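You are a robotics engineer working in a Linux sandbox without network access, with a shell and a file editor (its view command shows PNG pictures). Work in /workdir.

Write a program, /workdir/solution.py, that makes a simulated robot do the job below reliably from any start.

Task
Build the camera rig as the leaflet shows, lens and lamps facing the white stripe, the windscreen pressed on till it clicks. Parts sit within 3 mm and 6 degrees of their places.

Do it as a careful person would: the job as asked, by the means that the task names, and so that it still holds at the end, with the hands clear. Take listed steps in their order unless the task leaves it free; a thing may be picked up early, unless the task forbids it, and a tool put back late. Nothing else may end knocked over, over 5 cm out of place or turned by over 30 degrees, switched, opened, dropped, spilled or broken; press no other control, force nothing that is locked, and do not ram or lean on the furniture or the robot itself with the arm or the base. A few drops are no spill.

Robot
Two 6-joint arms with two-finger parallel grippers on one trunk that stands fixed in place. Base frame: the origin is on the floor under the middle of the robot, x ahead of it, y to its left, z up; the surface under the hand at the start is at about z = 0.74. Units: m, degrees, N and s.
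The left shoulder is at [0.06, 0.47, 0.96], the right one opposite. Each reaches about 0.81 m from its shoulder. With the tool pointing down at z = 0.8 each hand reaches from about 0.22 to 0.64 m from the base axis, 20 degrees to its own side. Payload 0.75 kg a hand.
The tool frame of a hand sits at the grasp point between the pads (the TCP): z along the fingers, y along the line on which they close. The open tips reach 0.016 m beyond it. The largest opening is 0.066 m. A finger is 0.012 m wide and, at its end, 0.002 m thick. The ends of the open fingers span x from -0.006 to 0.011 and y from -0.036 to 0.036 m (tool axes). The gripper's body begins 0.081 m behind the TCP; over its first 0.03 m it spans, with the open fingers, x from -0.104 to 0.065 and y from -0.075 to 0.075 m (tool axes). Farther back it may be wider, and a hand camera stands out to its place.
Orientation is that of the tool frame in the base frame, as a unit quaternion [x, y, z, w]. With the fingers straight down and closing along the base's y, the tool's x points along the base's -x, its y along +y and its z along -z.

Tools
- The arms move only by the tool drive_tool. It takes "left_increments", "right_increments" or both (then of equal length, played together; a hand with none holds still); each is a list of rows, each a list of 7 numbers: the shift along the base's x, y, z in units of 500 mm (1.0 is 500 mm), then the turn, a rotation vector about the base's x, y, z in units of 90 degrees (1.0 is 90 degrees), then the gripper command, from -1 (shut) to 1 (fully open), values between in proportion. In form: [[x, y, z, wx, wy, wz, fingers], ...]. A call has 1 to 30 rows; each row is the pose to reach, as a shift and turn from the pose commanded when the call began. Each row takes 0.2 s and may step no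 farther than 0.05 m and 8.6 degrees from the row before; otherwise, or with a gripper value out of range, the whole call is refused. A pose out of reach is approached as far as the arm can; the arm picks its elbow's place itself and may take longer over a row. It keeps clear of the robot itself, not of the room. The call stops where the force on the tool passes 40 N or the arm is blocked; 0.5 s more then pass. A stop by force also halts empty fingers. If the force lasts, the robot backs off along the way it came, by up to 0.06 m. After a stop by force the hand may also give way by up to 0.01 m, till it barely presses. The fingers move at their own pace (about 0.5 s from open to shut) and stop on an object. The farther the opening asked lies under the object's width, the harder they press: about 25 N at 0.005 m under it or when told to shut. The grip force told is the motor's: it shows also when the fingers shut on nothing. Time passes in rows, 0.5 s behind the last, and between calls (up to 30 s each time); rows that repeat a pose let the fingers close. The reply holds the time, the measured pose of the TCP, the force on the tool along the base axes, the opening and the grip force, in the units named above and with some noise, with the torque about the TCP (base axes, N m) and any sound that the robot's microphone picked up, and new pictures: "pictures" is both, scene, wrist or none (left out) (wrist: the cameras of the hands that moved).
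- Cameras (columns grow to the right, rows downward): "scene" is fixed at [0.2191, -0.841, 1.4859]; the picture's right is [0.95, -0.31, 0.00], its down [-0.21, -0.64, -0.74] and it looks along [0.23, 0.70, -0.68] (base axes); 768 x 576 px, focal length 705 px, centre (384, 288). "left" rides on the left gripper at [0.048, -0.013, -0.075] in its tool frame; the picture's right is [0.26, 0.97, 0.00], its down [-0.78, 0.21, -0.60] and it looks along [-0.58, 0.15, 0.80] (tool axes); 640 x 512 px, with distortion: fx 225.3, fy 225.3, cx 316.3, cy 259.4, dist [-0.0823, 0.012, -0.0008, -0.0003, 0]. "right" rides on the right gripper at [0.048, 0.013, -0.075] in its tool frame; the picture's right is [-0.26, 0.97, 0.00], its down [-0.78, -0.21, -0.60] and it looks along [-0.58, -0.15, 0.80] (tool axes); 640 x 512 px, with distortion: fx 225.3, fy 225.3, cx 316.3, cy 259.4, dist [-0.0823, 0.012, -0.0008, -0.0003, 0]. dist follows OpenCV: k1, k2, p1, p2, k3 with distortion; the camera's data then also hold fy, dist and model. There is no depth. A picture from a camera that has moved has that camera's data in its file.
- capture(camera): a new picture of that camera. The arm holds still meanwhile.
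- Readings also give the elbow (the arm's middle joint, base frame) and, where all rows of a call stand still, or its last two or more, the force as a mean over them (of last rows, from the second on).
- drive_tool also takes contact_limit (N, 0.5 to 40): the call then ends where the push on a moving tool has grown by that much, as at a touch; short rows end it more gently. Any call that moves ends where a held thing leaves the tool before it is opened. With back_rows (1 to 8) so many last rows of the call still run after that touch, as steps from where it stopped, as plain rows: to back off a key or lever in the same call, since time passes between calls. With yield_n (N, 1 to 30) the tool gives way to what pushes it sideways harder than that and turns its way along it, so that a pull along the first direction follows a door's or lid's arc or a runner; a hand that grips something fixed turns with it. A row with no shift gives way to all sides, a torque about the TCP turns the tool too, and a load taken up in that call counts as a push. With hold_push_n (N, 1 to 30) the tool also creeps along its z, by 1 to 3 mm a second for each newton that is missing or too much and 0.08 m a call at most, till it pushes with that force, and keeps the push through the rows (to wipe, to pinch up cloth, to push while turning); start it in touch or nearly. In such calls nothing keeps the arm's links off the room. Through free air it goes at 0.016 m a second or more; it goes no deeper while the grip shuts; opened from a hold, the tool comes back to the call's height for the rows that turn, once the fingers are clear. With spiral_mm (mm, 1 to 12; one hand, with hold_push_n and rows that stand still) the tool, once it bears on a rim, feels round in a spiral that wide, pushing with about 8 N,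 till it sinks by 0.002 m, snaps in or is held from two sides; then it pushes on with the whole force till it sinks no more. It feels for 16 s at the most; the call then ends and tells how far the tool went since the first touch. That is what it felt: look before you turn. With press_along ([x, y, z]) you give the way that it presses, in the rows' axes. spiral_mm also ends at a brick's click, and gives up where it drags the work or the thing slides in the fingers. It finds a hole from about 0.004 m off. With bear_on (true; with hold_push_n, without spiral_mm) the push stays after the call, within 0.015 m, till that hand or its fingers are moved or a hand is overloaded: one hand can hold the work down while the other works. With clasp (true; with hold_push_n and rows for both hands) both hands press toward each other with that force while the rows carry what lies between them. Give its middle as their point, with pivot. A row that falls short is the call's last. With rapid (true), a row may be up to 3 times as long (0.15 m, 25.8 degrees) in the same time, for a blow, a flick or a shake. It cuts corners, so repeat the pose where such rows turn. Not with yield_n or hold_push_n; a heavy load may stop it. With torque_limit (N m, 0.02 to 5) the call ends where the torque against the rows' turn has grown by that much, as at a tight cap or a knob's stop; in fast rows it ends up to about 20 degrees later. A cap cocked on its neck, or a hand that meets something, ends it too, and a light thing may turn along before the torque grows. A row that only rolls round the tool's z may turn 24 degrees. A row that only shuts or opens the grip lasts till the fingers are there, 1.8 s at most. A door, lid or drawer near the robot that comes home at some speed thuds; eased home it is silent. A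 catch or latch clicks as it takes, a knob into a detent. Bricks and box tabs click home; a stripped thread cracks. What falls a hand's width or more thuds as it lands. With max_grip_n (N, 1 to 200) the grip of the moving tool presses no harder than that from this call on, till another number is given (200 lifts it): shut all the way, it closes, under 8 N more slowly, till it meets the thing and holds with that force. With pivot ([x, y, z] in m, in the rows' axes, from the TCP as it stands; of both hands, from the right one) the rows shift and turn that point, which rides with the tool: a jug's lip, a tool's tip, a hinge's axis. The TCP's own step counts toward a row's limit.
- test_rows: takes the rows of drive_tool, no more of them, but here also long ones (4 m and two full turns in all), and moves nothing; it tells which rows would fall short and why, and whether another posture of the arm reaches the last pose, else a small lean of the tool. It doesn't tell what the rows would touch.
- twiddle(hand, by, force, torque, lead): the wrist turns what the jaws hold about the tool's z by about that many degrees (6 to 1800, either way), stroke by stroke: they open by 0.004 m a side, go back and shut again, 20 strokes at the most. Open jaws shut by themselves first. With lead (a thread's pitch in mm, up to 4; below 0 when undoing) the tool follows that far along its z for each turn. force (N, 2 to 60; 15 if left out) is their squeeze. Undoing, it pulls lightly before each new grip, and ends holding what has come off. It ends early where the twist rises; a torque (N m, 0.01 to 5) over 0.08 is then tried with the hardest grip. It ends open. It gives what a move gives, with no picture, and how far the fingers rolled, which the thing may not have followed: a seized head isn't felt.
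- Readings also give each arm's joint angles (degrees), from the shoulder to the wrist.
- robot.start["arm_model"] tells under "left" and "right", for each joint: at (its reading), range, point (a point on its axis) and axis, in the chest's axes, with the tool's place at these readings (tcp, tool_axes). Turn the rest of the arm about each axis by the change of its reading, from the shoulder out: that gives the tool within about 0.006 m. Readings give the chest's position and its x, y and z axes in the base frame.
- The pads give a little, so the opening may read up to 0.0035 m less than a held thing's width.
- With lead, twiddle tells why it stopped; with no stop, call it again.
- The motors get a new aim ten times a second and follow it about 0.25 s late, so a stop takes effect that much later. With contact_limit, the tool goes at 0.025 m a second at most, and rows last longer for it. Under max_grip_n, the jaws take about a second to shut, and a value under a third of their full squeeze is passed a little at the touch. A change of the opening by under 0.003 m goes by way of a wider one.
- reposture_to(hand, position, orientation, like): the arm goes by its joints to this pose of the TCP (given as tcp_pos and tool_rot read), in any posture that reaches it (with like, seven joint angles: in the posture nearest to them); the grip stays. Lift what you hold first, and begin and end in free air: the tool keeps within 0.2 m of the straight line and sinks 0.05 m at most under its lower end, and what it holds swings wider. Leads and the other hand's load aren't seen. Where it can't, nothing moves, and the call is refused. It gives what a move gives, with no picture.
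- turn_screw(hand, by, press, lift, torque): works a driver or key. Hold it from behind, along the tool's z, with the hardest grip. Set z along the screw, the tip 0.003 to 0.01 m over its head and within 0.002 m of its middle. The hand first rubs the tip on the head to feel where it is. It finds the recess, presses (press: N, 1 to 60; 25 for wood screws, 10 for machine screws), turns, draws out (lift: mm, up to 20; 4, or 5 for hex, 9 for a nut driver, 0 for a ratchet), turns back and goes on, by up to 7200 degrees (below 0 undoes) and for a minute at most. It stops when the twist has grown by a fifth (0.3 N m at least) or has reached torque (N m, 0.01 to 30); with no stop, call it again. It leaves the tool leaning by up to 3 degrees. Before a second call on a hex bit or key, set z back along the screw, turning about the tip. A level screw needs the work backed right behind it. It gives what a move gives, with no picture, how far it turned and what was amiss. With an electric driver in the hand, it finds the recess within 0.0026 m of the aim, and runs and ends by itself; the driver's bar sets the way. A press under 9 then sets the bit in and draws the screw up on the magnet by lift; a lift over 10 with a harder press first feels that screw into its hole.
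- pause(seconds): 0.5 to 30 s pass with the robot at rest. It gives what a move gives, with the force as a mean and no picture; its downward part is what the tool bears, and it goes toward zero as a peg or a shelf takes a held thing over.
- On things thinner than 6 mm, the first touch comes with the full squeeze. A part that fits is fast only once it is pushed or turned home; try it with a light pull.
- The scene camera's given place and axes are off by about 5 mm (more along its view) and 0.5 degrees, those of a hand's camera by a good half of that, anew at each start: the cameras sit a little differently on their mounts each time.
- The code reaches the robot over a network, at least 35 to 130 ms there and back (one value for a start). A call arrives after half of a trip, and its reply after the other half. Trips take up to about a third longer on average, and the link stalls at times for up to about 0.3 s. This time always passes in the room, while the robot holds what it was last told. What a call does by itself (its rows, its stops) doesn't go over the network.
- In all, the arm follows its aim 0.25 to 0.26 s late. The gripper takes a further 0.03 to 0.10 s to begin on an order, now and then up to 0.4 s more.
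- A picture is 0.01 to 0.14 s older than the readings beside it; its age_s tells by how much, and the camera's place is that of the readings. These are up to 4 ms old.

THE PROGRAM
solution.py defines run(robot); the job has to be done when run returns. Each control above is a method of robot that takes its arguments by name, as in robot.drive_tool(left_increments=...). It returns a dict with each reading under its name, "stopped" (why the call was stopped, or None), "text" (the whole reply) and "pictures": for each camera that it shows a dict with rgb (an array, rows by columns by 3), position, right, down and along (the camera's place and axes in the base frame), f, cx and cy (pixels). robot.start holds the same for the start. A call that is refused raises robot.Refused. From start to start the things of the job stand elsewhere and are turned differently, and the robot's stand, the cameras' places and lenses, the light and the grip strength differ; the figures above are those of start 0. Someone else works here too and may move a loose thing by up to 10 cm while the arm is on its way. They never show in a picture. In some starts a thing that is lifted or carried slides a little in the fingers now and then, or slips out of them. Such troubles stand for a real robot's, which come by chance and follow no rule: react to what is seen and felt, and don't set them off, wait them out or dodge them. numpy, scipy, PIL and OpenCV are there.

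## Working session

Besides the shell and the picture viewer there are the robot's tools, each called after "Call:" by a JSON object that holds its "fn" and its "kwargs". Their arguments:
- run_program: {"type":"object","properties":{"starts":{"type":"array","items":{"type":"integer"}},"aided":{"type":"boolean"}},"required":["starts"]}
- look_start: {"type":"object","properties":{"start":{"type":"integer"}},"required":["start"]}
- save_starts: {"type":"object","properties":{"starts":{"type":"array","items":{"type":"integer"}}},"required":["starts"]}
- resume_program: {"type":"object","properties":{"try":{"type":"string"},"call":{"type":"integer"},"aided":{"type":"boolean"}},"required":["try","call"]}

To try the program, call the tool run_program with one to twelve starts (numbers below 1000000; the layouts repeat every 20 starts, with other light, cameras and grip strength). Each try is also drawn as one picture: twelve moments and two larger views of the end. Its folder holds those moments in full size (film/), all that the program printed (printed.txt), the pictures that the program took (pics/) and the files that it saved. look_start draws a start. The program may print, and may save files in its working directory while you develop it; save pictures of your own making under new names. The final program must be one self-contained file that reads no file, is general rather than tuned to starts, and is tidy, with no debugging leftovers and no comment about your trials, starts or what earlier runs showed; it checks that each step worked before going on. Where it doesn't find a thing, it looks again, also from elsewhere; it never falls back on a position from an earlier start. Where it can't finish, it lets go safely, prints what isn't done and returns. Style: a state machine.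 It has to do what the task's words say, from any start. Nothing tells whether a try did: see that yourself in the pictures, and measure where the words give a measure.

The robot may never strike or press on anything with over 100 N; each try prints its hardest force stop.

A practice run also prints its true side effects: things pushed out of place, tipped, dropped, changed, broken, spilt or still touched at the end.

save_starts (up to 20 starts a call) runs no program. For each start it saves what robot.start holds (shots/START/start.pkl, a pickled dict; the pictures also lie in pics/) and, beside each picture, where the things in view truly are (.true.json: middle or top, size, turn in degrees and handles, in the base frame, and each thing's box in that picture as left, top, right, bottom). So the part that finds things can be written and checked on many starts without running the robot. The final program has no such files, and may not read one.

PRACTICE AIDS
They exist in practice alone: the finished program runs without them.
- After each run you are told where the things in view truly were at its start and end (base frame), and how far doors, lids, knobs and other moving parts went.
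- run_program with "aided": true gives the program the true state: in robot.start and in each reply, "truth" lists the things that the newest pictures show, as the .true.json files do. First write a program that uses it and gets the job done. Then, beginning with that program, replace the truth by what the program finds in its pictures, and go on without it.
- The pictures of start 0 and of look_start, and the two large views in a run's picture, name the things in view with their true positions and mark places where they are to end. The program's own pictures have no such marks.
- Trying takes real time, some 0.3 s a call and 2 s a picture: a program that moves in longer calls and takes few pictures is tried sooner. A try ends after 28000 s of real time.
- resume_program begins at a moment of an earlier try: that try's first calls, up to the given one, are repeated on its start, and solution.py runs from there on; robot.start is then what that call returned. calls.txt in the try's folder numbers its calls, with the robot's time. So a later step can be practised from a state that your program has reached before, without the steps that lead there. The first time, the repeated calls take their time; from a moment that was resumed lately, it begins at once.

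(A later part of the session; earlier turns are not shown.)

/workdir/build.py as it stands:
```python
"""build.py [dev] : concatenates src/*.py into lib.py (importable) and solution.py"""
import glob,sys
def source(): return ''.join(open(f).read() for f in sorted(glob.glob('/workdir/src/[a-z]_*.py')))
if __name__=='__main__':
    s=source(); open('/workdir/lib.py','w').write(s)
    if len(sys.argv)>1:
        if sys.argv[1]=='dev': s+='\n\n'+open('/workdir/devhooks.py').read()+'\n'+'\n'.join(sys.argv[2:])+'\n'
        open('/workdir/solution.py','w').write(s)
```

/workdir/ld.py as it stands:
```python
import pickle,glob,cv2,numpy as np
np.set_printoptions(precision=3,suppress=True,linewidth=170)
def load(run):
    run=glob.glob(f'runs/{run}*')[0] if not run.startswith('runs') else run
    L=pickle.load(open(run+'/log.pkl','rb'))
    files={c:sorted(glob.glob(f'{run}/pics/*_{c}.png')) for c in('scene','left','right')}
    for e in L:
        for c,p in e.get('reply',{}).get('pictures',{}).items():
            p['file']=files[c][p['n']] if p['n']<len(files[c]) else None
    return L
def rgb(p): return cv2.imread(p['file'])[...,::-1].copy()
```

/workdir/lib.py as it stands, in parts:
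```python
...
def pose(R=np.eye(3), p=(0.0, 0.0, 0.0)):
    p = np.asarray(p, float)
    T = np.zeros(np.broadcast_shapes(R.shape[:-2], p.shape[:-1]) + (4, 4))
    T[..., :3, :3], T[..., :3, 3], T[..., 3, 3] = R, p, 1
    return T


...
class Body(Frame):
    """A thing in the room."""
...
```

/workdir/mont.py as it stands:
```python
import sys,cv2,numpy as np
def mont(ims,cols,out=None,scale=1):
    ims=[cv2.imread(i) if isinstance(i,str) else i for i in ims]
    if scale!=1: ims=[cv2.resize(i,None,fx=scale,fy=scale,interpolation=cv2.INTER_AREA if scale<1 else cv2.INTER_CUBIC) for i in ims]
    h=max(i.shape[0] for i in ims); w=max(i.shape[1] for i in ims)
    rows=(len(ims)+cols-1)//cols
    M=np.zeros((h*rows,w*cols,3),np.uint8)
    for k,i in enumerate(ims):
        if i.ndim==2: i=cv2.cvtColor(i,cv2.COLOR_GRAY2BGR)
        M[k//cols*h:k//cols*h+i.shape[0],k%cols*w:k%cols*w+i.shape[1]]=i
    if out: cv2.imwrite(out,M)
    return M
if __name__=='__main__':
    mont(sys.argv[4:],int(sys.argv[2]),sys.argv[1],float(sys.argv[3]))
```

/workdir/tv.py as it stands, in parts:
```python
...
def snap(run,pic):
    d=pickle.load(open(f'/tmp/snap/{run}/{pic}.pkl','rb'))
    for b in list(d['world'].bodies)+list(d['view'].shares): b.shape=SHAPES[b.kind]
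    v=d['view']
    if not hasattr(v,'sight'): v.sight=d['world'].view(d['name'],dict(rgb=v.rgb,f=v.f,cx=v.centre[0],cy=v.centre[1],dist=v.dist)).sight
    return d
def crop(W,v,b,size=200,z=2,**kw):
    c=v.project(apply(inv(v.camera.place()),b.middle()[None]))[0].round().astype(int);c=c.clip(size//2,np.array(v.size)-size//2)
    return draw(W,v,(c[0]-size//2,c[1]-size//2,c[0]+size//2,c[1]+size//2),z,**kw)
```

```bash
cd /workdir && cat src/h_arms.py src/e_world.py
```

```text
# ---------------------------------------------------------------- moving the arms

FRICTION = np.array([0.17, 0.78, 0.36, 0.15, 0.2, 0.12]) * DEG       # by how much each joint trails its command
STIFFNESS = np.array([43.0, 280.0, 227.0, 12.0, 38.0, 10.0])          # N m per radian
SAG, SAG_AT_REST = np.array([[0, 0.19, 0, 0, 0, 0], [0, 0.4, -0.25, 0, 0, 0]]) * DEG     # per N m, and without load
TURNING_ERROR, RUNNING_ERROR = 0.12 * DEG, 0.025 * DEG              # of a joint that turns round, or goes on
OVERRUN = np.array([10, 2.5, 10, 10, 4, 3]) * DEG                   # how far a move may leave the planned ranges
ROWS_PER_CALL = 20


class Setback(Exception):
    """A step didn't go as planned."""


def eased(chain, path):
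    """The path with its last row drawn out, so that the joints don't swing past their aim."""
    twist = gap(*chain.forward(path[-2:]))
    length = norm(twist[:3]) + 0.2 * norm(twist[3:])
    shares = [0.6, 0.88] if length > 20 * MM else [0.75] if length > 7 * MM else []
    return np.r_[path[:-1], path[-2] + np.outer(shares + [1], path[-1] - path[-2])]


class Arm:
    """Turns paths of joint readings into commands that make up for the joints' friction and load."""

    def __init__(self, name, hand):
        self.name, self.hand, self.opening = name, hand, FULL_OPENING
        self.lead = np.zeros(6)     # commanded less read joint angles
        self.play = np.zeros(6)     # the part of the lead that friction takes up

    @property
    def command(self):
        return self.hand.q + self.lead

    def along(self, path, exact=True):
        """Commands for a path; on an exact path a joint that turns round first takes up its play."""
        q, load, commands = self.hand.q, self.lead - self.play, [self.command]
        for target in path:
            play = np.where(np.abs(target - q) > 0.01 * DEG, np.sign(target - q) * FRICTION, self.play)
            if exact and np.abs(play - self.play).max() > 0.6 * DEG:
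                commands.append(q + load + play)
            commands.append(target + load + play)
            q, self.play = target, play
        return eased(self.hand.chain, resample(self.hand.chain, commands, 0.9))[1:]

    def readings(self, tools):
        path = self.hand.reading_for(np.asarray(tools))
        if not ((path > JOINT_LOW - OVERRUN) & (path < JOINT_HIGH + OVERRUN)).all():
            raise Setback("out of reach")
        return path

    def line(self, goals, pace):
        """Joint readings along straight lines through poses of the tool, `pace` apart."""
        start, tools = self.hand.place(), []
        for goal in goals:
            twist = gap(goal, start)
            count = int(np.ceil(max(norm(twist[:3]) / pace, norm(twist[3:]) / (6 * DEG), 1)))
            tools += [nudge(start, twist * k / count) for k in range(1, count + 1)]
            start = goal
        return self.readings(tools)

    def fine_step(self, goal, point, ahead, sigma):
        """Readings that bring the tool near the goal most surely, judged at a point that rides with the tool.

        Joints that would have to turn round, now or for the way ahead, stay put where the others can do without.
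        """
        chain, q = self.hand.chain, self.hand.q
        wanted, further = self.readings([goal, shifted(goal, 6 * MM * ahead)]) - q
        further -= wanted
        A = chain.jacobian(q, apply(chain.forward(q), point))
        A[:3] -= np.outer(ahead, ahead) @ A[:3] * (1 - sigma[0] / sigma[2])
        A /= np.r_[[sigma[0]] * 3, sigma[3:]][:, None]
        options = []
        for free in map(np.array, itertools.product((False, True), repeat=6)):
            step = np.zeros(6)
            step[free] = np.linalg.lstsq(A[:, free], A @ wanted, rcond=None)[0]
            now = free * np.where(step * self.play > 0, RUNNING_ERROR, TURNING_ERROR)
            later = (np.where(free, step, self.play) * further < 0) * np.minimum(np.abs(further), TURNING_ERROR)
            options.append((norm(A @ (step - wanted)) ** 2 + (A ** 2).sum(0) @ (now ** 2 + later ** 2), step))
        return q + min(options, key=lambda option: option[0])[1]

    def pushing(self, force, point):
        """The lead with which the tool pushes with a force at a point that rides with it."""
        chain, q = self.hand.chain, self.hand.q
        torque = chain.jacobian(q, apply(chain.forward(q), point))[:3].T @ force
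        return torque / STIFFNESS + np.tanh(torque / (STIFFNESS * FRICTION)) * FRICTION

    def rows(self, commands):
        """The rows of a drive, raised by what the shoulder sags under the arm's weight."""
        chain, q = self.hand.chain, np.r_[[self.command], commands]
        start, *tools = chain.forward(q - SAG * chain.weight_torque(q) + SAG_AT_REST)
        units, grip = np.repeat([0.5, np.pi / 2], 3), 2 * self.opening / FULL_OPENING - 1
        return [[*(gap(T, start) / units).tolist(), float(grip)] for T in tools]


class Driver:
    """Plays commands on the robot and keeps the world's readings up to date."""

    def __init__(self, robot, world):
        self.robot, self.world = robot, world
        self.arms = {name: Arm(name, hand) for name, hand in world.hands.items()}
        self.heard_click = False

    def play(self, commands, look=False, **options):
        """Plays the commands of one arm or both; for a picture they rest a moment longer."""
        count = max(map(len, commands.values())) + look
        for first in range(0, count, ROWS_PER_CALL):
            numbers = np.arange(first, min(first + ROWS_PER_CALL, count))
            chunk = {self.arms[name]: path[numbers.clip(0, len(path) - 1)] for name, path in commands.items()}
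            reply = self.robot.drive_tool(pictures="wrist" if look and numbers[-1] == count - 1 else "none", **options,
                                          **{arm.name + "_increments": arm.rows(path) for arm, path in chunk.items()})
            self.world.read(reply)
            self.heard_click |= any(word in str(reply.get("heard")) for word in ("snap", "click"))
            for arm, path in chunk.items():
                arm.lead = path[-1] - arm.hand.q
                if reply["stopped"]:
                    arm.lead, arm.play = np.zeros((2, 6))
            if reply["stopped"]:
                raise Setback(reply["stopped"])
        return reply

    def travel(self, paths, look=False, exact=False):
        """Moves through free air, after which the lead is all friction."""
        reply = self.play({name: self.arms[name].along(path, exact) for name, path in paths.items()}, look)
        for name in paths:
            self.arms[name].lead = self.arms[name].play.copy()
        return reply

    def glide(self, name, goals, look=False, pace=15 * MM):
        """Moves along straight lines that end in free air."""
        return self.travel({name: self.arms[name].line(goals, pace)}, look, exact=True)

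    def slide(self, name, goals):
        """Moves slowly along straight lines that end in touch."""
        arm = self.arms[name]
        return self.play({name: arm.along(arm.line(goals, 8 * MM))})

    def creep(self, name, goal, point, ahead, sigma, look=False):
        arm = self.arms[name]
        before, target = arm.hand.q, arm.fine_step(goal, point, ahead, sigma)
        reply = self.play({name: arm.along([target])}, look)
        stuck = (arm.hand.q - before) * (target - before) < 0.3 * (target - before) ** 2
        arm.play -= stuck * np.sign(arm.play) * 0.08 * DEG
        return reply

    def push(self, name, force, point, look=False):
        """Pushes with a force, or relaxes the arm if that is zero."""
        arm = self.arms[name]
        lead = arm.pushing(force, point)
        arm.play = lead.clip(-FRICTION, FRICTION)
        return self.play({name: resample(arm.hand.chain, [arm.command, arm.hand.q + lead], 0.25)[1:]}, look)

    def grip(self, name, opening, look=False):
        arm = self.arms[name]
        arm.opening = min(opening, FULL_OPENING)
        return self.play({name: np.array([arm.command] * 2)}, look)


# ---------------------------------------------------------------- the room, kept up to date from pictures

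def tool_reading(reply, hand):
    return pose(Rotation.from_quat(reply[hand + "_tool_rot"]).as_matrix(), reply[hand + "_tcp_pos"])


def joint_reading(reply, hand, chain):
    """The joint angles, sharpened by the finer reading of the tool's place."""
    q = np.delete(reply[hand + "_joint angles"], 2) * DEG
    weights = 1 / spread(0.1, 0.1)
    J, miss = chain.jacobian(q) * weights[:, None], gap(tool_reading(reply, hand), chain.forward(q)) * weights
    return q + np.linalg.solve(J.T @ J + np.eye(6) / (0.06 * DEG) ** 2, J.T @ miss)


def camera_pose(picture):
    axes = np.array([picture["right"], picture["down"], picture["along"]]).T
    return pose(Rotation.from_matrix(axes).as_matrix(), picture["position"])


class World:
    """The hands, the cameras and the things, as far as they are known."""

    def __init__(self, start):
        self.belief, self.bodies, self.rng = Belief(), [], np.random.default_rng(0)
        self.hands, self.openings, self.missed = {}, {}, set()
        self.cameras = {"scene": self.belief.add(Frame(camera_pose(start["pictures"]["scene"])), spread(7, 0.6))}
        for name, sign in zip(HANDS, (-1, 1)):
            chain = Chain(np.add(start["chest position"], start["arm_model"][name]["point"][1]), sign)
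            hand = self.hands[name] = self.belief.add(Hand(chain, joint_reading(start, name, chain)), Hand.SIGMA)
            mount = inv(chain.forward(hand.q)) @ camera_pose(start["pictures"][name])
            self.cameras[name] = self.belief.add(Frame(mount, hand), spread(2.5, 0.35))
        self.read(start)

    def read(self, reply):
        for name, hand in self.hands.items():
            self.belief.move_hand(hand, joint_reading(reply, name, hand.chain))
            self.openings[name] = reply[name + "_width"]

    def add(self, kind, T, sigma, parent=None):
        self.bodies.append(self.belief.add(Body(kind, T, parent), sigma))
        return self.bodies[-1]

    def remove(self, body):
        """Forgets a thing and all that stands on it."""
        for other in [other for other in self.bodies if other is body or other.rides_on(body)]:
            self.bodies.remove(other)
            self.belief.remove(other)
            self.missed.discard(other)

    def lacking(self, *kinds):
        """How many things of these kinds, or of all, have no known place."""
        counts = {kind: STOCK[kind] - len(self.of_kind(kind)) for kind in kinds or STOCK}
        return {kind: count for kind, count in counts.items() if count > 0}

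    def of_kind(self, kind):
        return [body for body in self.bodies if body.kind == kind]

    def view(self, name, picture, calibrate=False):
        """The picture of a camera, with the robot's own parts marked."""
        view = View(picture, self.cameras[name])
        if calibrate and name in HANDS:
            self.sight_fingers(view, name)
        to_camera = inv(view.camera.place())
        cube = box_corners(np.array([[-0.8] * 3, [0.8] * 3]))
        for other, hand in self.hands.items():
            tool = to_camera @ hand.place()
            for hull in FINGER_HULLS:
                for finger in on_fingers(hull, self.openings[other]):
                    view.cover(apply(tool, finger), 4, 0 if other == name else None)
            elbow, wrist = hand.chain.frames(hand.q)[:2]
            links = [(hand.chain.shoulder - 0.15 * UP, hand.chain.shoulder, 0.1), (hand.chain.shoulder, elbow, 0.06)]
            if other == name:
                view.sight[int(0.92 * view.size[1]):] = 0
            else:
                links.append((elbow, wrist, 0.05))
                for sphere in HAND_SPHERES:
                    view.cover(apply(tool, sphere[:3] + cube * (sphere[3] + 8 * MM)), 2)
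            for a, b, radius in links:
                view.cover(apply(to_camera, np.r_[a + cube * radius, b + cube * radius]), 2)
        return view

    def sight_fingers(self, view, name):
        """Learns from the fingers' edges how the camera sits on its hand."""
        edges = on_fingers(FINGER_EDGES * MM, self.openings[name]).reshape(-1, 2, 3)
        along = edges[:, 1] - edges[:, 0]
        points = (edges[:, None, 0] + along[:, None] * np.linspace(0.15, 0.85, 12)[:, None]).reshape(-1, 3)
        T = inv(view.camera.T)
        points, along = apply(T, points), np.repeat(unit(along), 12, 0) @ T[:3, :3].T
        self.align(view, self.hands[name], Outline(points, along, np.full(len(points), 0.2), points.mean(0)),
                   spread(0.6, 0.8), 0.6)
        view.maps.clear()

    def hidden(self, eye, points, but=()):
        """Whether other things stand between the eye and the points."""
        hidden, middle = np.zeros(len(points), bool), points.mean(0)
        sight, size = middle - eye, norm(points - middle).max()
        for body in self.bodies:
            offset = body.middle() - eye
            nearest = np.clip(offset @ sight / (sight @ sight), 0, 1)
            if body not in but and norm(offset - sight * nearest) < body.shape.radius + size * nearest:
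                T = inv(body.place())
                hidden |= body.shape.hides(apply(T, eye), apply(T, points))
        return hidden

    def outline(self, view, shape, place, but=()):
        """The edges of a shape at a place that the view should show, or None if they are too few."""
        camera = view.camera.place()
        T = inv(camera) @ place
        corners = apply(T, np.r_[shape.edges[:, 0], shape.ridges[:, 0], shape.spots])
        if not view.sees(corners).any() and norm(T[:3, 3]) > 2 * shape.radius:
            return None
        points, along, weights = shape.edge_samples(inv(T)[:3, 3], 3.5 / view.f)
        keep = view.sees(apply(T, points))
        if keep.any():
            keep[keep] = ~self.hidden(camera[:3, 3], apply(place, points[keep]), but)
        if keep.sum() < 12:
            return None
        points = apply(T, points[keep])
        return Outline(points, along[keep] @ T[:3, :3].T, weights[keep], points.mean(0))

    def trial(self, view, shape, place, sigma, but=()):
        """The share of a shape's edges met at its best place near a given one, and that place. Nothing is taken in."""
        outline, doubt = self.outline(view, shape, place, but), np.diag(sigma ** 2)
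        if outline is None:
            return 0.0, place
        twist, _, _, share = outline.fit(view, doubt, outline.search(view, doubt, self.rng), 3)
        centre = view.camera.place() @ pose(p=outline.pivot)
        return share, centre @ nudge(np.eye(4), twist) @ inv(centre) @ place

    def align(self, view, frame, outline, floor=np.zeros(6), needed=GOOD_FIT, expected=None):
        """Fits an outline that rides on the frame and, if enough of it is met, takes that in. Gives the share met."""
        centre = pose(p=outline.pivot)
        anchor = inv(frame.place()) @ view.camera.place() @ centre
        error = outline.model_error(view) + np.diag(floor ** 2)
        covariance = self.belief.covariance(frame, view.camera, (frame.place() @ anchor)[:3, 3]) + error
        near = covariance if expected is None else np.diag(expected ** 2)
        doubt = outline.doubt(view, near)
        twist = outline.search(view, near, self.rng) if doubt > 1.3 else np.zeros(6)
        twist, information, pull, share = outline.fit(view, covariance, twist, np.clip(2 * doubt, 2, 3))
        if share >= needed:
            def linearise():
                place = frame.place() @ anchor
                return (gap(nudge(centre, twist), inv(view.camera.place()) @ place),
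                        self.belief.relative(frame, view.camera, place[:3, 3]))

            cap = np.linalg.inv(np.eye(6) + information @ error)
            self.belief.update(linearise, cap @ information, cap @ pull)
        return share

    def track(self, view, body, expected=None):
        """The share of the body's edges that the view confirms, or None if it isn't in sight."""
        outline = self.outline(view, body.shape, body.place(), [body])
        if outline is not None:
            view.shares[body] = self.align(view, body, outline, expected=expected)
            if view.confirms(body):
                self.missed.discard(body)
            elif view.shares[body] < NO_FIT and len(outline.points) >= 40 and body.kind != "leaflet":
                self.missed.add(body)
        return view.shares.get(body)

    def observe(self, view, doubtful=()):
        """Takes in a picture: all things as one if the camera's place is unsure, then each by itself."""
        bodies = [body for body in self.bodies if not view.confirms(body)]
        outlines = {body: self.outline(view, body.shape, body.place(), [body]) for body in bodies}
        seen = sorted((body for body in bodies if outlines[body]), key=lambda body: -len(outlines[body].points))
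        still = [body for body in seen if body not in doubtful and not body.rides_on(view.camera.parent)]
        if len(still) > 1 and len(bodies) == len(self.bodies):
            points, along, weights = (np.concatenate([getattr(outlines[body], field) for body in still])
                                      for field in ("points", "along", "weights"))
            everything = Outline(points, along, weights, points.mean(0))
            middle = apply(view.camera.place(), everything.pivot)
            if everything.doubt(view, self.belief.covariance(still[0], view.camera, middle)) > 1.3:
                self.align(view, still[0], everything, spread(1.0, 0.4), 0.38)
        for body in still + [body for body in seen if body not in still]:
            self.track(view, body)
```

```bash
cd /workdir && export OMP_NUM_THREADS=1 OPENBLAS_NUM_THREADS=1; cat rp.py sv3.py tv.py; cat src/c_view.py
```

```text
"""rp.py RUN [pics like r18 l3 ...] : replays the run with ITS program (runs/RUN/prog.py), pickles (world, view) at each picture to /tmp/snap/RUN/<pic>.pkl"""
import sys,os,glob,pickle,importlib.util,copy,numpy as np
from ld import load,rgb
class End(BaseException): pass
class Replay:
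    class Refused(Exception): pass
    def __init__(s,run,last=10**6): s.L=load(run);s.i=0;s.last=last;s.start=s.get()
    def get(s):
        if s.i>=len(s.L) or s.i>s.last: raise End
        e=s.L[s.i];s.i+=1
        if 'refused' in e: raise s.Refused(e['refused'])
        r=dict(e['reply']);r['pictures']={c:dict(p,rgb=rgb(p)) for c,p in r['pictures'].items()};return r
    def __getattr__(s,name): return lambda **kw: s.get()
def module(path):
    spec=importlib.util.spec_from_file_location('lib',path);m=importlib.util.module_from_spec(spec);sys.modules['lib']=m;spec.loader.exec_module(m);return m
def dump(job,v,path):
    maps,im=v.maps,v.image;v.maps={};shapes={}
    for b in set(job.world.bodies)|set(v.shares): shapes[b]=b.shape;b.shape=None
    pickle.dump(dict(world=job.world,view=v,part=job.part,step=job.step,way=job.way,built=job.built,name=job.name),open(path,'wb'))
    for b,s in shapes.items(): b.shape=s
    v.maps=maps
if __name__=='__main__':
    run=glob.glob(f'runs/{sys.argv[1]}*')[0];m=module(run+'/prog.py');out='/tmp/snap/'+sys.argv[1];os.makedirs(out,exist_ok=True)
    R=Replay(run,*map(int,sys.argv[2:]))
    m.ON_SEE=lambda job,v,robot: dump(job,v,'%s/%s%d.pkl'%(out,job.name[0],robot.count[job.name]))
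    os.chdir(out)
    for e in R.L:
        for p in e.get('reply',{}).get('pictures',{}).values(): p['file']='/workdir/'+p['file'] if p['file'] else None
    try: m.run(R)
    except End: pass
"""sv3.py RUN kind[index] size zoom pics : crops round a thing; prints its best local fit"""
from tv import *
import sys
ims=[];size,z=int(sys.argv[3]),int(sys.argv[4]);k=sys.argv[2];i=0
if k[-1].isdigit(): k,i=k[:-1],int(k[-1])
for n in sys.argv[5:]:
    d=snap(sys.argv[1],n.rstrip('-'));W,v=d['world'],d['view'];b=W.of_kind(k)[i];kw=dict(mask=False,bodies=[Body('drive',pose(p=(9,9,9)))]) if n[-1]=='-' else {}
    ims.append(crop(W,v,b,size,z,**kw));cv2.putText(ims[-1],n,(4,14),0,.5,(0,255,255),1)
    s,p=W.trial(v,b.shape,b.place(),spread(4,3),[b]);print(n,'%.2f'%s,(gap(inv(b.place())@p,np.eye(4))*U).round(1),'T',(b.T[:3,3]*1e3).round(1))
mont(ims,min(len(ims),max(1,1290//ims[0].shape[1])),'v/a.png')
# test helpers on logged runs
import os,time,json,pickle,glob
os.system('python /workdir/build.py')
from lib import *
import lib
from ld import load,rgb
from mont import mont
NAMES={'rig base':'base','camera riser':'riser','video camera':'camera','blue battery':'battery','memory drive':'drive','microphone holder':'holder','pencil microphone':'microphone','shutter remote':'remote','lamp pole':'pole','panel lamp':'lamp','amber filter':'filter','green windscreen':'windscreen'}
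def replies(run):
    L=load(run);out=[]
    for e in L:
        r=e.get('reply')
        if r is None: continue
        for c,p in r['pictures'].items(): p['rgb']=rgb(p) if p['file'] else None
        out.append(r)
    return out
def tpose(t):
    k=NAMES[t['name']];R=rot_z(t['yaw']*DEG);p=np.array([*t['centre'][:2],t['foot_top_z'][0]])
    if k=='camera': p+=R@[0,.015,0]
    return k,pose(R,p)
def truths(R):
    T={}
    for r in R:
        for t in r.get('truth',[]):
            if t['name'] in NAMES and not any(n==t['name'] and norm(np.subtract(c,t['centre']))<.01 for n,c in T): T[(t['name'],tuple(t['centre']))]=t
    B=[tpose(t) for t in T.values() if t['tilt']<5]
    for k,P in list(B):
        if k=='pole':
            n='left rack' if P[1,3]>0.02 else 'right rack';B.append((n,P@pose(p=-np.array(RACK_STOCK[n][0][1])*MM)))
    return B
def draw(W,v,box=None,z=2,mask=True,bodies=None):
    im=(255*(v.rgb[...,::-1]/220.).clip(0,1)**.6).astype(np.uint8)
    if mask: im[v.sight<30]=im[v.sight<30]*[1,.9,.8]+[0,0,25]
    im=cv2.resize(im,None,fx=z,fy=z,interpolation=cv2.INTER_CUBIC)
    for b in bodies or W.bodies:
        o=W.outline(v,b.shape,b.place(),[b])
        if o is None: continue
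        for u in (v.project(o.points)+.5)*z-.5: cv2.circle(im,(int(round(u[0])),int(round(u[1]))),1 if z>2 else 0,(0,0,255) if z>2 else (0,255,0),-1)
    return im if box is None else im[box[1]*z:box[3]*z,box[0]*z:box[2]*z]
U=np.repeat([1e3,1/DEG],3)
def snap(run,pic):
    d=pickle.load(open(f'/tmp/snap/{run}/{pic}.pkl','rb'))
    for b in list(d['world'].bodies)+list(d['view'].shares): b.shape=SHAPES[b.kind]
    v=d['view']
    if not hasattr(v,'sight'): v.sight=d['world'].view(d['name'],dict(rgb=v.rgb,f=v.f,cx=v.centre[0],cy=v.centre[1],dist=v.dist)).sight
    return d
def crop(W,v,b,size=200,z=2,**kw):
    c=v.project(apply(inv(v.camera.place()),b.middle()[None]))[0].round().astype(int);c=c.clip(size//2,np.array(v.size)-size//2)
    return draw(W,v,(c[0]-size//2,c[1]-size//2,c[0]+size//2,c[1]+size//2),z,**kw)


# ---------------------------------------------------------------- pictures

BINS = 12           # directions of edges that are told apart
PIXEL_SIGMA = 0.45
GOOD_FIT = 0.45     # share of a thing's edges that must be met in a picture
SURE_FIT = 0.62     # the share that is asked for where a thing may lie in any way
NO_FIT = 0.3        # under this share, a thing in plain sight isn't where it was


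def bin_of(normal):
    return np.round(np.arctan2(normal[..., 1], normal[..., 0]) / np.pi * BINS).astype(int) % BINS


def across(tangent):
    return unit(tangent)[..., ::-1] * [-1, 1]


def table_grid(x0, x1, y0, y1, step):
    x, y = np.meshgrid(np.arange(x0, x1, step), np.arange(y0, y1, step), indexing="ij")
    return np.stack([x, y, np.full_like(x, TABLE_Z)], -1)


def grid_around(point, reach, step):
    return table_grid(point[0] - reach, point[0] + reach, point[1] - reach, point[1] + reach, step)


class View:
    """One picture. Points are given in the camera's axes."""

    def __init__(self, picture, camera):
        self.camera, self.rgb = camera, np.ascontiguousarray(picture["rgb"], np.uint8)
        self.f, self.centre = float(picture["f"]), (float(picture["cx"]), float(picture["cy"]))
        self.dist = [float(k) for k in picture.get("dist", np.zeros(5))]
        self.size = self.rgb.shape[1::-1]
        self.sight = np.pad(np.full(np.subtract(self.size[::-1], 6), 255, np.uint8), 3)     # how far, in cm
        self.explained, self.maps = np.zeros_like(self.sight), {}
        self.shares = {}        # for each thing, the share of its edges that this picture has met

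    @property
    @functools.lru_cache(2)
    def image(self):
        """The picture with its grain made alike in light and dark parts."""
        return cv2.GaussianBlur(cv2.LUT(self.rgb, np.sqrt(np.arange(256, dtype=np.float32) + 4) * 16), (0, 0), 0.6)

    def confirms(self, body):
        return self.shares.get(body, 0) >= GOOD_FIT

    def project(self, points):
        depth = np.maximum(points[..., 2], 1 * MM)
        x, y = points[..., 0] / depth, points[..., 1] / depth
        k1, k2, p1, p2 = self.dist[:4]
        r = x * x + y * y
        g = 1 + k1 * r + k2 * r * r + 2 * (p1 * y + p2 * x)
        return np.stack([(x * g + p2 * r) * self.f + self.centre[0], (y * g + p1 * r) * self.f + self.centre[1]], -1)

    def slopes(self, points):
        """The points' pixels, and how these move with the points."""
        uv = self.project(points[..., None, :] + np.r_[np.zeros((1, 3)), np.eye(3) * 1e-6])
        return uv[..., 0, :], np.swapaxes(uv[..., 1:, :] - uv[..., :1, :], -1, -2) / 1e-6

    def cells(self, uv):
        """Rows and columns of pixels, kept within the picture."""
        return tuple((uv[..., i] + 0.5).clip(0, self.size[i] - 1).astype(np.int32) for i in (1, 0))

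    def sees(self, points, uv=None):
        uv = self.project(points) if uv is None else uv
        return (self.sight[self.cells(uv)] > 100 * points[..., 2]) & (points[..., 2] > 20 * MM)

    def hull(self, points, border):
        """The pixels within the convex hull of points."""
        mask = np.zeros_like(self.sight)
        t = np.linspace(0, 0.5, 4)[:, None, None, None]
        points = (points[:, None] * t + points * (1 - t)).reshape(-1, 3)
        points = points[points[:, 2] > np.maximum(4 * MM, 0.3 * norm(points[:, :2]))]
        if len(points):
            hull = cv2.convexHull(self.project(points).clip(-4000, 4000).round().astype(np.int32))
            cv2.fillConvexPoly(mask, hull, 1)
            cv2.polylines(mask, [hull], True, 1, 2 * border + 1)
        return mask.view(bool)

    def cover(self, points, border, depth=None):
        """Marks the convex hull of points as hiding what lies behind it, or beyond a depth."""
        depth = points[:, 2].min() if depth is None else depth
        np.minimum(self.sight, np.uint8(np.clip(100 * depth, 0, 255)), out=self.sight, where=self.hull(points, border))

    def match(self, uv, normal, reach):
        """Offset along each normal to the nearest clear edge, and its contrast."""
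        span = np.ceil(reach) + 1.5
        steps = np.arange(-span, span + 0.1, 0.5)
        line = uv[:, None] + normal[:, None] * steps[:, None]
        grids = ((line + across(normal)[:, None] * side).astype(np.float32) for side in (-1.3, 0, 1.3))
        profile = sum(cv2.remap(self.image, grid, None, cv2.INTER_CUBIC, borderMode=cv2.BORDER_REPLICATE)
                      for grid in grids) / 3
        slope = np.sqrt(((profile[:, 2:] - profile[:, :-2]) ** 2).mean(2))
        before, at, after, steps = slope[:, :-2], slope[:, 1:-1], slope[:, 2:], steps[2:-2]
        merit = ((at >= before) & (at > after)) * np.minimum(at, 30) ** 0.7 * np.exp(-0.5 * (steps / reach / 0.6) ** 2)
        best = np.arange(len(uv)), merit.argmax(1)
        before, at, after = before[best], at[best], after[best]
        offset = steps[best[1]] + 0.25 * (before - after) / np.minimum(before - 2 * at + after, -1e-6)
        found = merit[best] > 0
        return np.where(found, offset, 0), found * at

    def edges_near(self, slack, bins, rows, columns):
        """How clear an edge of a direction lies within `slack` (1, 3 or 7) pixels of a cell."""
        def smeared(layer, reach):
            layer = cv2.blur(cv2.dilate(layer, np.ones((2 * reach - 1,) * 2)), (reach + 2,) * 2)
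            if reach == 1:
                return np.minimum(layer, 127) * 2
            return cv2.resize(layer, None, fx=2 / (reach + 1), fy=2 / (reach + 1), interpolation=cv2.INTER_AREA)

        if slack not in self.maps:
            layers = self.find_edges()
            self.maps.update({reach: np.array([smeared(layer, reach) for layer in layers]) for reach in (1, 3, 7)})
        cell = (slack + 1) // 2
        return self.maps[slack][bins, rows // cell, columns // cell]

    def tone_map(self):
        """For each tone, how well each pixel has it. The bright, plain part of the table is the yardstick."""
        if "tones" not in self.maps:
            rgb = cv2.GaussianBlur(self.rgb.astype(np.float32), (0, 0), 0.8) + 6
            table = apply(inv(self.camera.place()), table_grid(0.3, 0.7, -0.45, 0.45, 0.01).reshape(-1, 3))
            table = rgb[self.cells(self.project(table[self.sees(table)]))]
            table = table if len(table) > 100 else rgb[self.sight == 255][::50]
            table = table[table.std(1) < 0.12 * table.mean(1)]
            table = np.median(table[np.argsort(table.sum(1))[int(0.6 * len(table)):]], 0)
            mixing = np.array([[1 / 3, 1 / 3, 1 / 3], [1, 0, -1], [-0.5, 1, -0.5]])
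            features = cv2.split(cv2.transform(np.log(rgb / table), mixing))
            self.maps["tones"] = np.array([
                255 * np.min([np.minimum(feature - low, high - feature) / soft + 0.5
                              for feature, (low, high), soft in zip(features, ranges, (0.3, 0.04, 0.04))], 0).clip(0, 1)
                for ranges in TONE_RANGES.values()], np.uint8)
        return self.maps["tones"]

    def find_edges(self):
        gx, gy = (cv2.Sobel(self.image, -1, i, 1 - i, scale=1 / 8) for i in (1, 0))
        xx, yy, xy = (cv2.transform(a * b, np.ones((1, 3)) / 3) for a, b in ((gx, gx), (gy, gy), (gx, gy)))
        size = np.sqrt(xx + yy)
        clear = ((size - 1) / 5).clip(0, 1) * (size / (cv2.dilate(size, np.ones((3, 3), np.uint8)) + 0.1)) ** 2
        clear = (clear * (self.sight > 0) * 255).astype(np.uint8)
        angle = (cv2.phase(xx - yy, 2 * xy) / (2 * np.pi) * 256).astype(np.uint8)
        tables = np.cos((np.arange(256) / 256 - np.arange(BINS)[:, None] / BINS) * np.pi) ** 12 * 255
        return np.array([cv2.multiply(clear, cv2.LUT(angle, table.astype(np.uint8)), scale=1 / 255)
                         for table in tables])


@dataclass
class Outline:
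    """Samples of a thing's edges, placed in a camera's axes, and the point that twists turn them about."""
    points: np.ndarray
    along: np.ndarray
    weights: np.ndarray
    pivot: np.ndarray

    def moved(self, twist):
        R = turn(twist[3:])
        return Outline((self.points - self.pivot) @ R.T + self.pivot + twist[:3], self.along @ R.T,
                       self.weights, self.pivot + twist[:3])

    def flow(self, view):
        """Pixels, the edges' normals there, and how the pixels move with a twist."""
        uv, G = view.slopes(self.points)
        normal = across((G @ self.along[..., None])[..., 0])
        return uv, normal, np.concatenate([G, np.cross((self.points - self.pivot)[:, None], G)], -1)

    def doubt(self, view, covariance):
        """By how many pixels the edges may be off."""
        _, normal, J = self.flow(view)
        J = (normal[:, None] @ J)[:, 0]
        return np.sqrt(np.percentile(((J @ covariance) * J).sum(1), 80))

    def search(self, view, covariance, rng):
        """The twist that lays the samples on edges, found by drawing from ever narrower clouds."""
        values, vectors = np.linalg.eigh(covariance)
        root = vectors * np.sqrt(values.clip(0))
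        doubt = self.doubt(view, covariance)
        some = rng.permutation(len(self.points))[:250]
        few = Outline(self.points[some], self.along[some], np.sqrt(self.weights[some]), self.pivot)
        uv, normal, J = few.flow(view)
        J, bins = (J @ root).reshape(-1, 6).T.astype(np.float32), bin_of(normal)
        best = np.zeros((1, 6))
        for slack, step in [(7, 7)] * 2 * int(doubt > 6) + [(3, 3)] * 2 * int(doubt > 2) + [(1, 1.5), (1, 0.8)]:
            if len(best) == 1:
                draws = rng.normal(size=(int(np.clip(300 * doubt, 600, 4000)), 6)) * 1.3
            else:
                spreading = np.linalg.cholesky(np.linalg.inv(J @ J.T / len(uv) / step ** 2 + 4 * np.eye(6)))
                draws = np.repeat(best, 25, 0) + rng.normal(size=(25 * len(best), 6)) @ spreading.T * 0.6
            draws = np.r_[best, draws]
            rows, columns = view.cells(uv.astype(np.float32) + (draws.astype(np.float32) @ J).reshape(-1, *uv.shape))
            merit = view.edges_near(slack, bins, rows, columns) @ few.weights / few.weights.sum() / 255
            best = draws[np.argsort(0.004 * (draws ** 2).sum(1) - merit)[:30]]
        return root @ best[0]

    def fit(self, view, covariance, twist, reach):
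        """Draws the samples onto the edges. Gives the twist, its information and pull, and the share that fits."""
        for reach in (reach, (reach + 1.5) / 2, 1.5):
            uv, normal, J = self.moved(twist).flow(view)
            J = (normal[:, None] @ J)[:, 0]
            offset, contrast = view.match(uv, normal, reach)
            step = np.zeros(6)
            for _ in range(4):
                inlier = 1 / (1 + ((offset - J @ step) / (0.25 + reach / 3)) ** 2) ** 2
                weighted = J.T * (inlier * ((contrast - 1.5) / 5).clip(0, 1) * self.weights / PIXEL_SIGMA ** 2)
                information, pull = weighted @ J, weighted @ offset
                step = np.linalg.solve(np.eye(6) + covariance @ information,
                                       covariance @ (pull + information @ twist)) - twist
            twist = twist + step
        met = ((contrast - 1.5) / 2.5).clip(0, 1) / (1 + (offset - J @ step) ** 2)
        return twist, information, pull - information @ step, np.average(met, weights=np.sqrt(self.weights))

    def model_error(self, view):
        """Covariance of the twist that small faults of the model and of the edges' look may feign."""
        distance, ray = norm(self.pivot), unit(self.pivot)
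        blur = 0.12 * MM + 0.15 * distance / view.f
        angle = blur / (norm(self.points - self.points.mean(0)).mean() + 1 * MM)
        error = np.diag(np.repeat([blur, angle], 3) ** 2)
        error[:3, :3] += np.outer(ray, ray) * (0.5 * angle * distance) ** 2
        return error
```

```bash
cd /workdir && export OMP_NUM_THREADS=1 OPENBLAS_NUM_THREADS=1; (python rp.py 018_start125 125 >/dev/null 2>&1 &  python rp.py 018_start122 104 >/dev/null 2>&1; wait); sleep 5; ls /tmp/snap/018_start125 | wc -l; python sv3.py 018_start125 pole1 110 4 l31 l31- l38 l38- l49 l49- 2>&1 | tail; grep -n '"pole"' src/b_shapes.py; sed -n '/^class Shape/,/^SHAPES/p' src/b_shapes.py | head -150
```

```text
54
l31 0.00 [0. 0. 0. 0. 0. 0.] T [-135.     0.2    6. ]
l31- 0.00 [0. 0. 0. 0. 0. 0.] T [-135.     0.2    6. ]
l38 0.00 [0. 0. 0. 0. 0. 0.] T [-135.     0.2    5.9]
l38- 0.00 [0. 0. 0. 0. 0. 0.] T [-135.     0.2    5.9]
l49 0.00 [0. 0. 0. 0. 0. 0.] T [-135.     0.2    5.9]
l49- 0.00 [0. 0. 0. 0. 0. 0.] T [-135.     0.2    5.9]
258:        "pole": Shape(4).box(15.5, 15.5, 0, 85, "pale", 0.3),
266:RACK_STOCK = {"left rack": (("pole", (50, 40, 6)), ("filter", (-40, 40, 6))),
267:              "right rack": (("pole", (-50, 40, 6)), ("filter", (40, 40, 6)), ("drive", (-58.5, -30.5, 6)))}
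269:         "battery": 3, "holder": 1, "microphone": 1, "remote": 1, "pole": 2, "filter": 2, "drive": 1}
class Shape:
    """A thing made of convex solids and pockets. Its foot is at z = 0 and its front faces -y."""

    def __init__(self, symmetry=1):
        self.symmetry = symmetry        # turns about z that leave it the same; 0 for a round thing
        self.edges = np.zeros((0, 2, 3))
        self.ridges, self.facings = np.zeros((0, 4, 3)), np.zeros((0, 2, 3))    # edges between two faces
        self.solids, self.tubes, self.boxes, self.decals = [], [], [], []
        self.spots, self.tones = np.zeros((0, 3)), np.zeros(0, int)
        self.lettering = np.zeros((0, 3))       # points just under printed letters
        self.templates = {}

    def lines(self, starts, ends):
        self.edges = np.r_[self.edges, np.stack([starts, ends], 1) * MM]
        return self

    def outline(self, points):
        return self.lines(points, np.roll(points, -1, 0))

    def ridge(self, core, faces, rounding):
        """An edge between two faces, rounded about a core line."""
        self.ridges = np.r_[self.ridges, [np.r_[core, np.multiply(faces, rounding)] * MM]]
        self.facings = np.r_[self.facings, [faces]]

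    def solid(self, points, sign=1):
        self.solids.append((np.unique(ConvexHull(points * MM).equations.round(7), axis=0), sign))
        if sign > 0:
            self.boxes.append(np.array([points.min(0), points.max(0)]) * MM)
        return self

    def spot(self, points, tone):
        self.spots = np.r_[self.spots, np.reshape(points, (-1, 3)) * MM]
        self.tones = np.r_[self.tones, np.full(len(self.spots) - len(self.tones), TONES.index(tone))]
        return self

    def patch(self, corners, tone, margin=0.0):
        """Colour samples on a quadrilateral; they replace those that lay there."""
        if margin:
            inside = ((self.spots > (corners.min(0) - margin) * MM) & (self.spots < (corners.max(0) + margin) * MM))
            self.spots, self.tones = self.spots[~inside.all(1)], self.tones[~inside.all(1)]
        if tone:
            sides = corners[[1, 3]] - corners[0]
            a, b = ((np.arange(n) + 0.5) / n for n in np.ceil(np.sqrt(norm(sides)) / 1.8).astype(int))
            self.spot(corners[0] + a[:, None, None] * sides[0] + b[:, None] * sides[1], tone)
        return self

    def decal(self, corners, tone, steepness=0.0):
        """A patch on a top face; its edges count where the sight line is at least so steep."""
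        self.decals.append((np.stack([corners, np.roll(corners, -1, 0)], 1) * MM, steepness))
        return self.patch(corners, tone, 2.5)

    def box(self, width, depth, z0, z1, tone, rounding=0.0, x=0.0, y=0.0):
        """A box whose edges are rounded with a radius."""
        low, high = rect(width, depth, z0, x, y), rect(width, depth, z1, x, y)
        for face in [low, high] + [np.array([low[i], low[i - 1], high[i - 1], high[i]]) for i in range(4)]:
            self.patch(face, tone)
        middle, half = (low[0] + high[2]) / 2, (high[2] - low[0]) / 2
        self.solid(middle + box_corners(np.outer([-1, 1], half - 0.3 * rounding)))
        self.boxes[-1] = np.array([low[0], high[2]]) * MM
        for axis, *signs in itertools.product(range(3), (-1, 1), (-1, 1)):
            along, *faces = np.roll(np.eye(3), -axis, 0) * np.c_[[1, *signs]]
            self.ridge(middle + (np.outer([-1, 1], along) + sum(faces)) * (half - rounding), faces, rounding)
        return self

    def pocket(self, width, depth, floor, top, x=0.0, y=0.0, chamfer=1.0, tone=None):
        throat = rect(width, depth, top - chamfer, x, y)
        mouth = rect(width + 2 * chamfer, depth + 2 * chamfer, top, x, y)
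        self.solid(np.r_[rect(width, depth, floor, x, y), throat], -1).outline(throat)
        if chamfer:
            self.solid(np.r_[throat, mouth], -1).outline(mouth)
        return self.patch(mouth, tone, 1.0)

    def tube(self, low, high, tone, roundings=(0, 0)):
        """A cylinder or cone between two rings, whose ends may be rounded."""
        ends, hull = [], []
        for rim, other, rounding in zip((low, high), (high, low), roundings):
            outward, radial = unit(rim.mean(0) - other.mean(0)), unit(rim - rim.mean(0))
            core = rim - rounding * (outward + radial)
            for i in range(len(rim)):
                self.ridge(core[[i - 1, i]], [unit(radial[i - 1] + radial[i]), outward], rounding)
            ends.append(((rim.mean(0) - rounding * outward) * MM, norm(rim[0] - rim.mean(0)) * MM))
            hull += [core + rounding * outward, core + rounding * radial]
            self.spot((rim[::5] + rim.mean(0)) / 2, tone)
        self.tubes.append(ends)
        return self.spot([low[::2] * t + high[::2] * (1 - t) for t in (0.25, 0.5, 0.75)], tone).solid(np.vstack(hull))

    @property
    def bounds(self):
        boxes = np.array(self.boxes)
        return boxes[:, 0].min(0), boxes[:, 1].max(0)

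    @property
    def centre(self):
        return np.mean(self.bounds, 0)

    @property
    def radius(self):
        low, high = self.bounds
        return norm(high - low) / 2

    def edges_from(self, eye):
        """The edges as seen from the eye, and how well each is placed; on round surfaces they shift with the view."""
        facing = (self.facings * (eye - self.ridges[:, :1])).sum(2)
        crease = (facing > 0).all(1, keepdims=True)
        out = (unit(np.where(crease, 1, np.abs(facing[:, ::-1])))[..., None] * self.ridges[:, 2:]).sum(1)
        edges = [self.ridges[:, :2] + out[:, None], self.edges]
        edges += [rim for rim, steepness in self.decals if unit(eye - rim.mean((0, 1)))[2] > steepness]
        for (a, radius_a), (b, radius_b) in self.tubes:
            axis = unit(b - a)
            radial = (eye - a) - axis * ((eye - a) @ axis)
            cosine = min(radius_a / max(norm(radial), 1e-9), 0.99)
            for side in (1, -1):
                n = unit(radial) * cosine + side * np.cross(axis, unit(radial)) * np.sqrt(1 - cosine ** 2)
                edges.append([[a + n * radius_a, b + n * radius_b]])
        edges = np.concatenate(edges)
        trust = (facing > 0).any(1) / (1 + crease[:, 0] * (norm(out) / MM) ** 2)
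        return edges, np.r_[trust, np.ones(len(edges) - len(trust))]

    def hides(self, eye, points, depth=0.5 * MM):
        """Whether the sight lines to the points run through the thing."""
        rays, through = points - eye, np.zeros(len(points))
        for planes, sign in self.solids:
            slope = rays @ planes[:, :3].T
            slope[np.abs(slope) < 1e-12] = 1e-12
            t = -(planes[:, :3] @ eye + planes[:, 3]) / slope
            enter, leave = np.where(slope < 0, t, 0).max(1), np.where(slope > 0, t, 1).min(1)
            through += sign * (leave.clip(None, 1) - enter.clip(0)).clip(0)
        return through * norm(rays) > depth

    def rests(self):
        """The ways it can lie on a flat surface, with its middle over the origin; upright comes first."""
        sides = [rot_z(k * np.pi / 2) for k in range(4 // (self.symmetry or 4))]
        turns = [np.eye(3), *(rot_x(np.pi / 2) @ side for side in sides), rot_x(np.pi)]
        corners = box_corners(np.array(self.bounds) * [[1, 1, 0], [1, 1, 1]])
        return [pose(R, -np.r_[(R @ self.boxes[0].mean(0))[:2], (corners @ R[2]).min()]) for R in turns]

    def template(self, heading, height):
        """A fixed number of edge samples and colour spots, as seen from a direction (in steps of 15 degrees)."""
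        if (heading, height) not in self.templates:
            direction = rot_z(heading * 15 * DEG) @ rot_y(-height * 15 * DEG) @ [1, 0, 0]
            distance = 0.3 + 2 * self.radius
            eye = self.centre + distance * direction
            points, along, weights = self.edge_samples(eye, self.radius / distance / 10)
            some = evenly(np.sqrt(weights), 60)
            shown = ~self.hides(eye, self.spots, 1.2 * MM) + 1e-9
            spots = evenly(shown / np.sqrt(np.bincount(self.tones, shown)[self.tones]), 24)
            self.templates[heading, height] = np.r_[points[some], self.spots[spots]], along[some], self.tones[spots]
        return self.templates[heading, height]

    def edge_samples(self, eye, spacing):
```

```bash
cd /workdir && export OMP_NUM_THREADS=1 OPENBLAS_NUM_THREADS=1; cat > sv4.py <<'E'
"""sv4.py RUN size zoom pics : crops round the part at work"""
from tv import *
import sys
ims=[];size,z=int(sys.argv[2]),int(sys.argv[3])
for n in sys.argv[4:]:
    run=sys.argv[1]
    if ':' in n: run,n=n.split(':')
    d=snap(run,n.rstrip('-'));W,v=d['world'],d['view'];b=d['part'];kw=dict(mask=False,bodies=[Body('drive',pose(p=(9,9,9)))]) if n[-1]=='-' else {}
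    ims.append(crop(W,v,b,size,z,**kw));cv2.putText(ims[-1],n,(4,14),0,.5,(0,255,255),1)
mont(ims,min(len(ims),max(1,1290//ims[0].shape[1])),'v/a.png')
E
python sv4.py 018_start125 130 3 l31 l38 018_start122:r24 l31- l38- 018_start122:r24-
```

```text
(no output)
```

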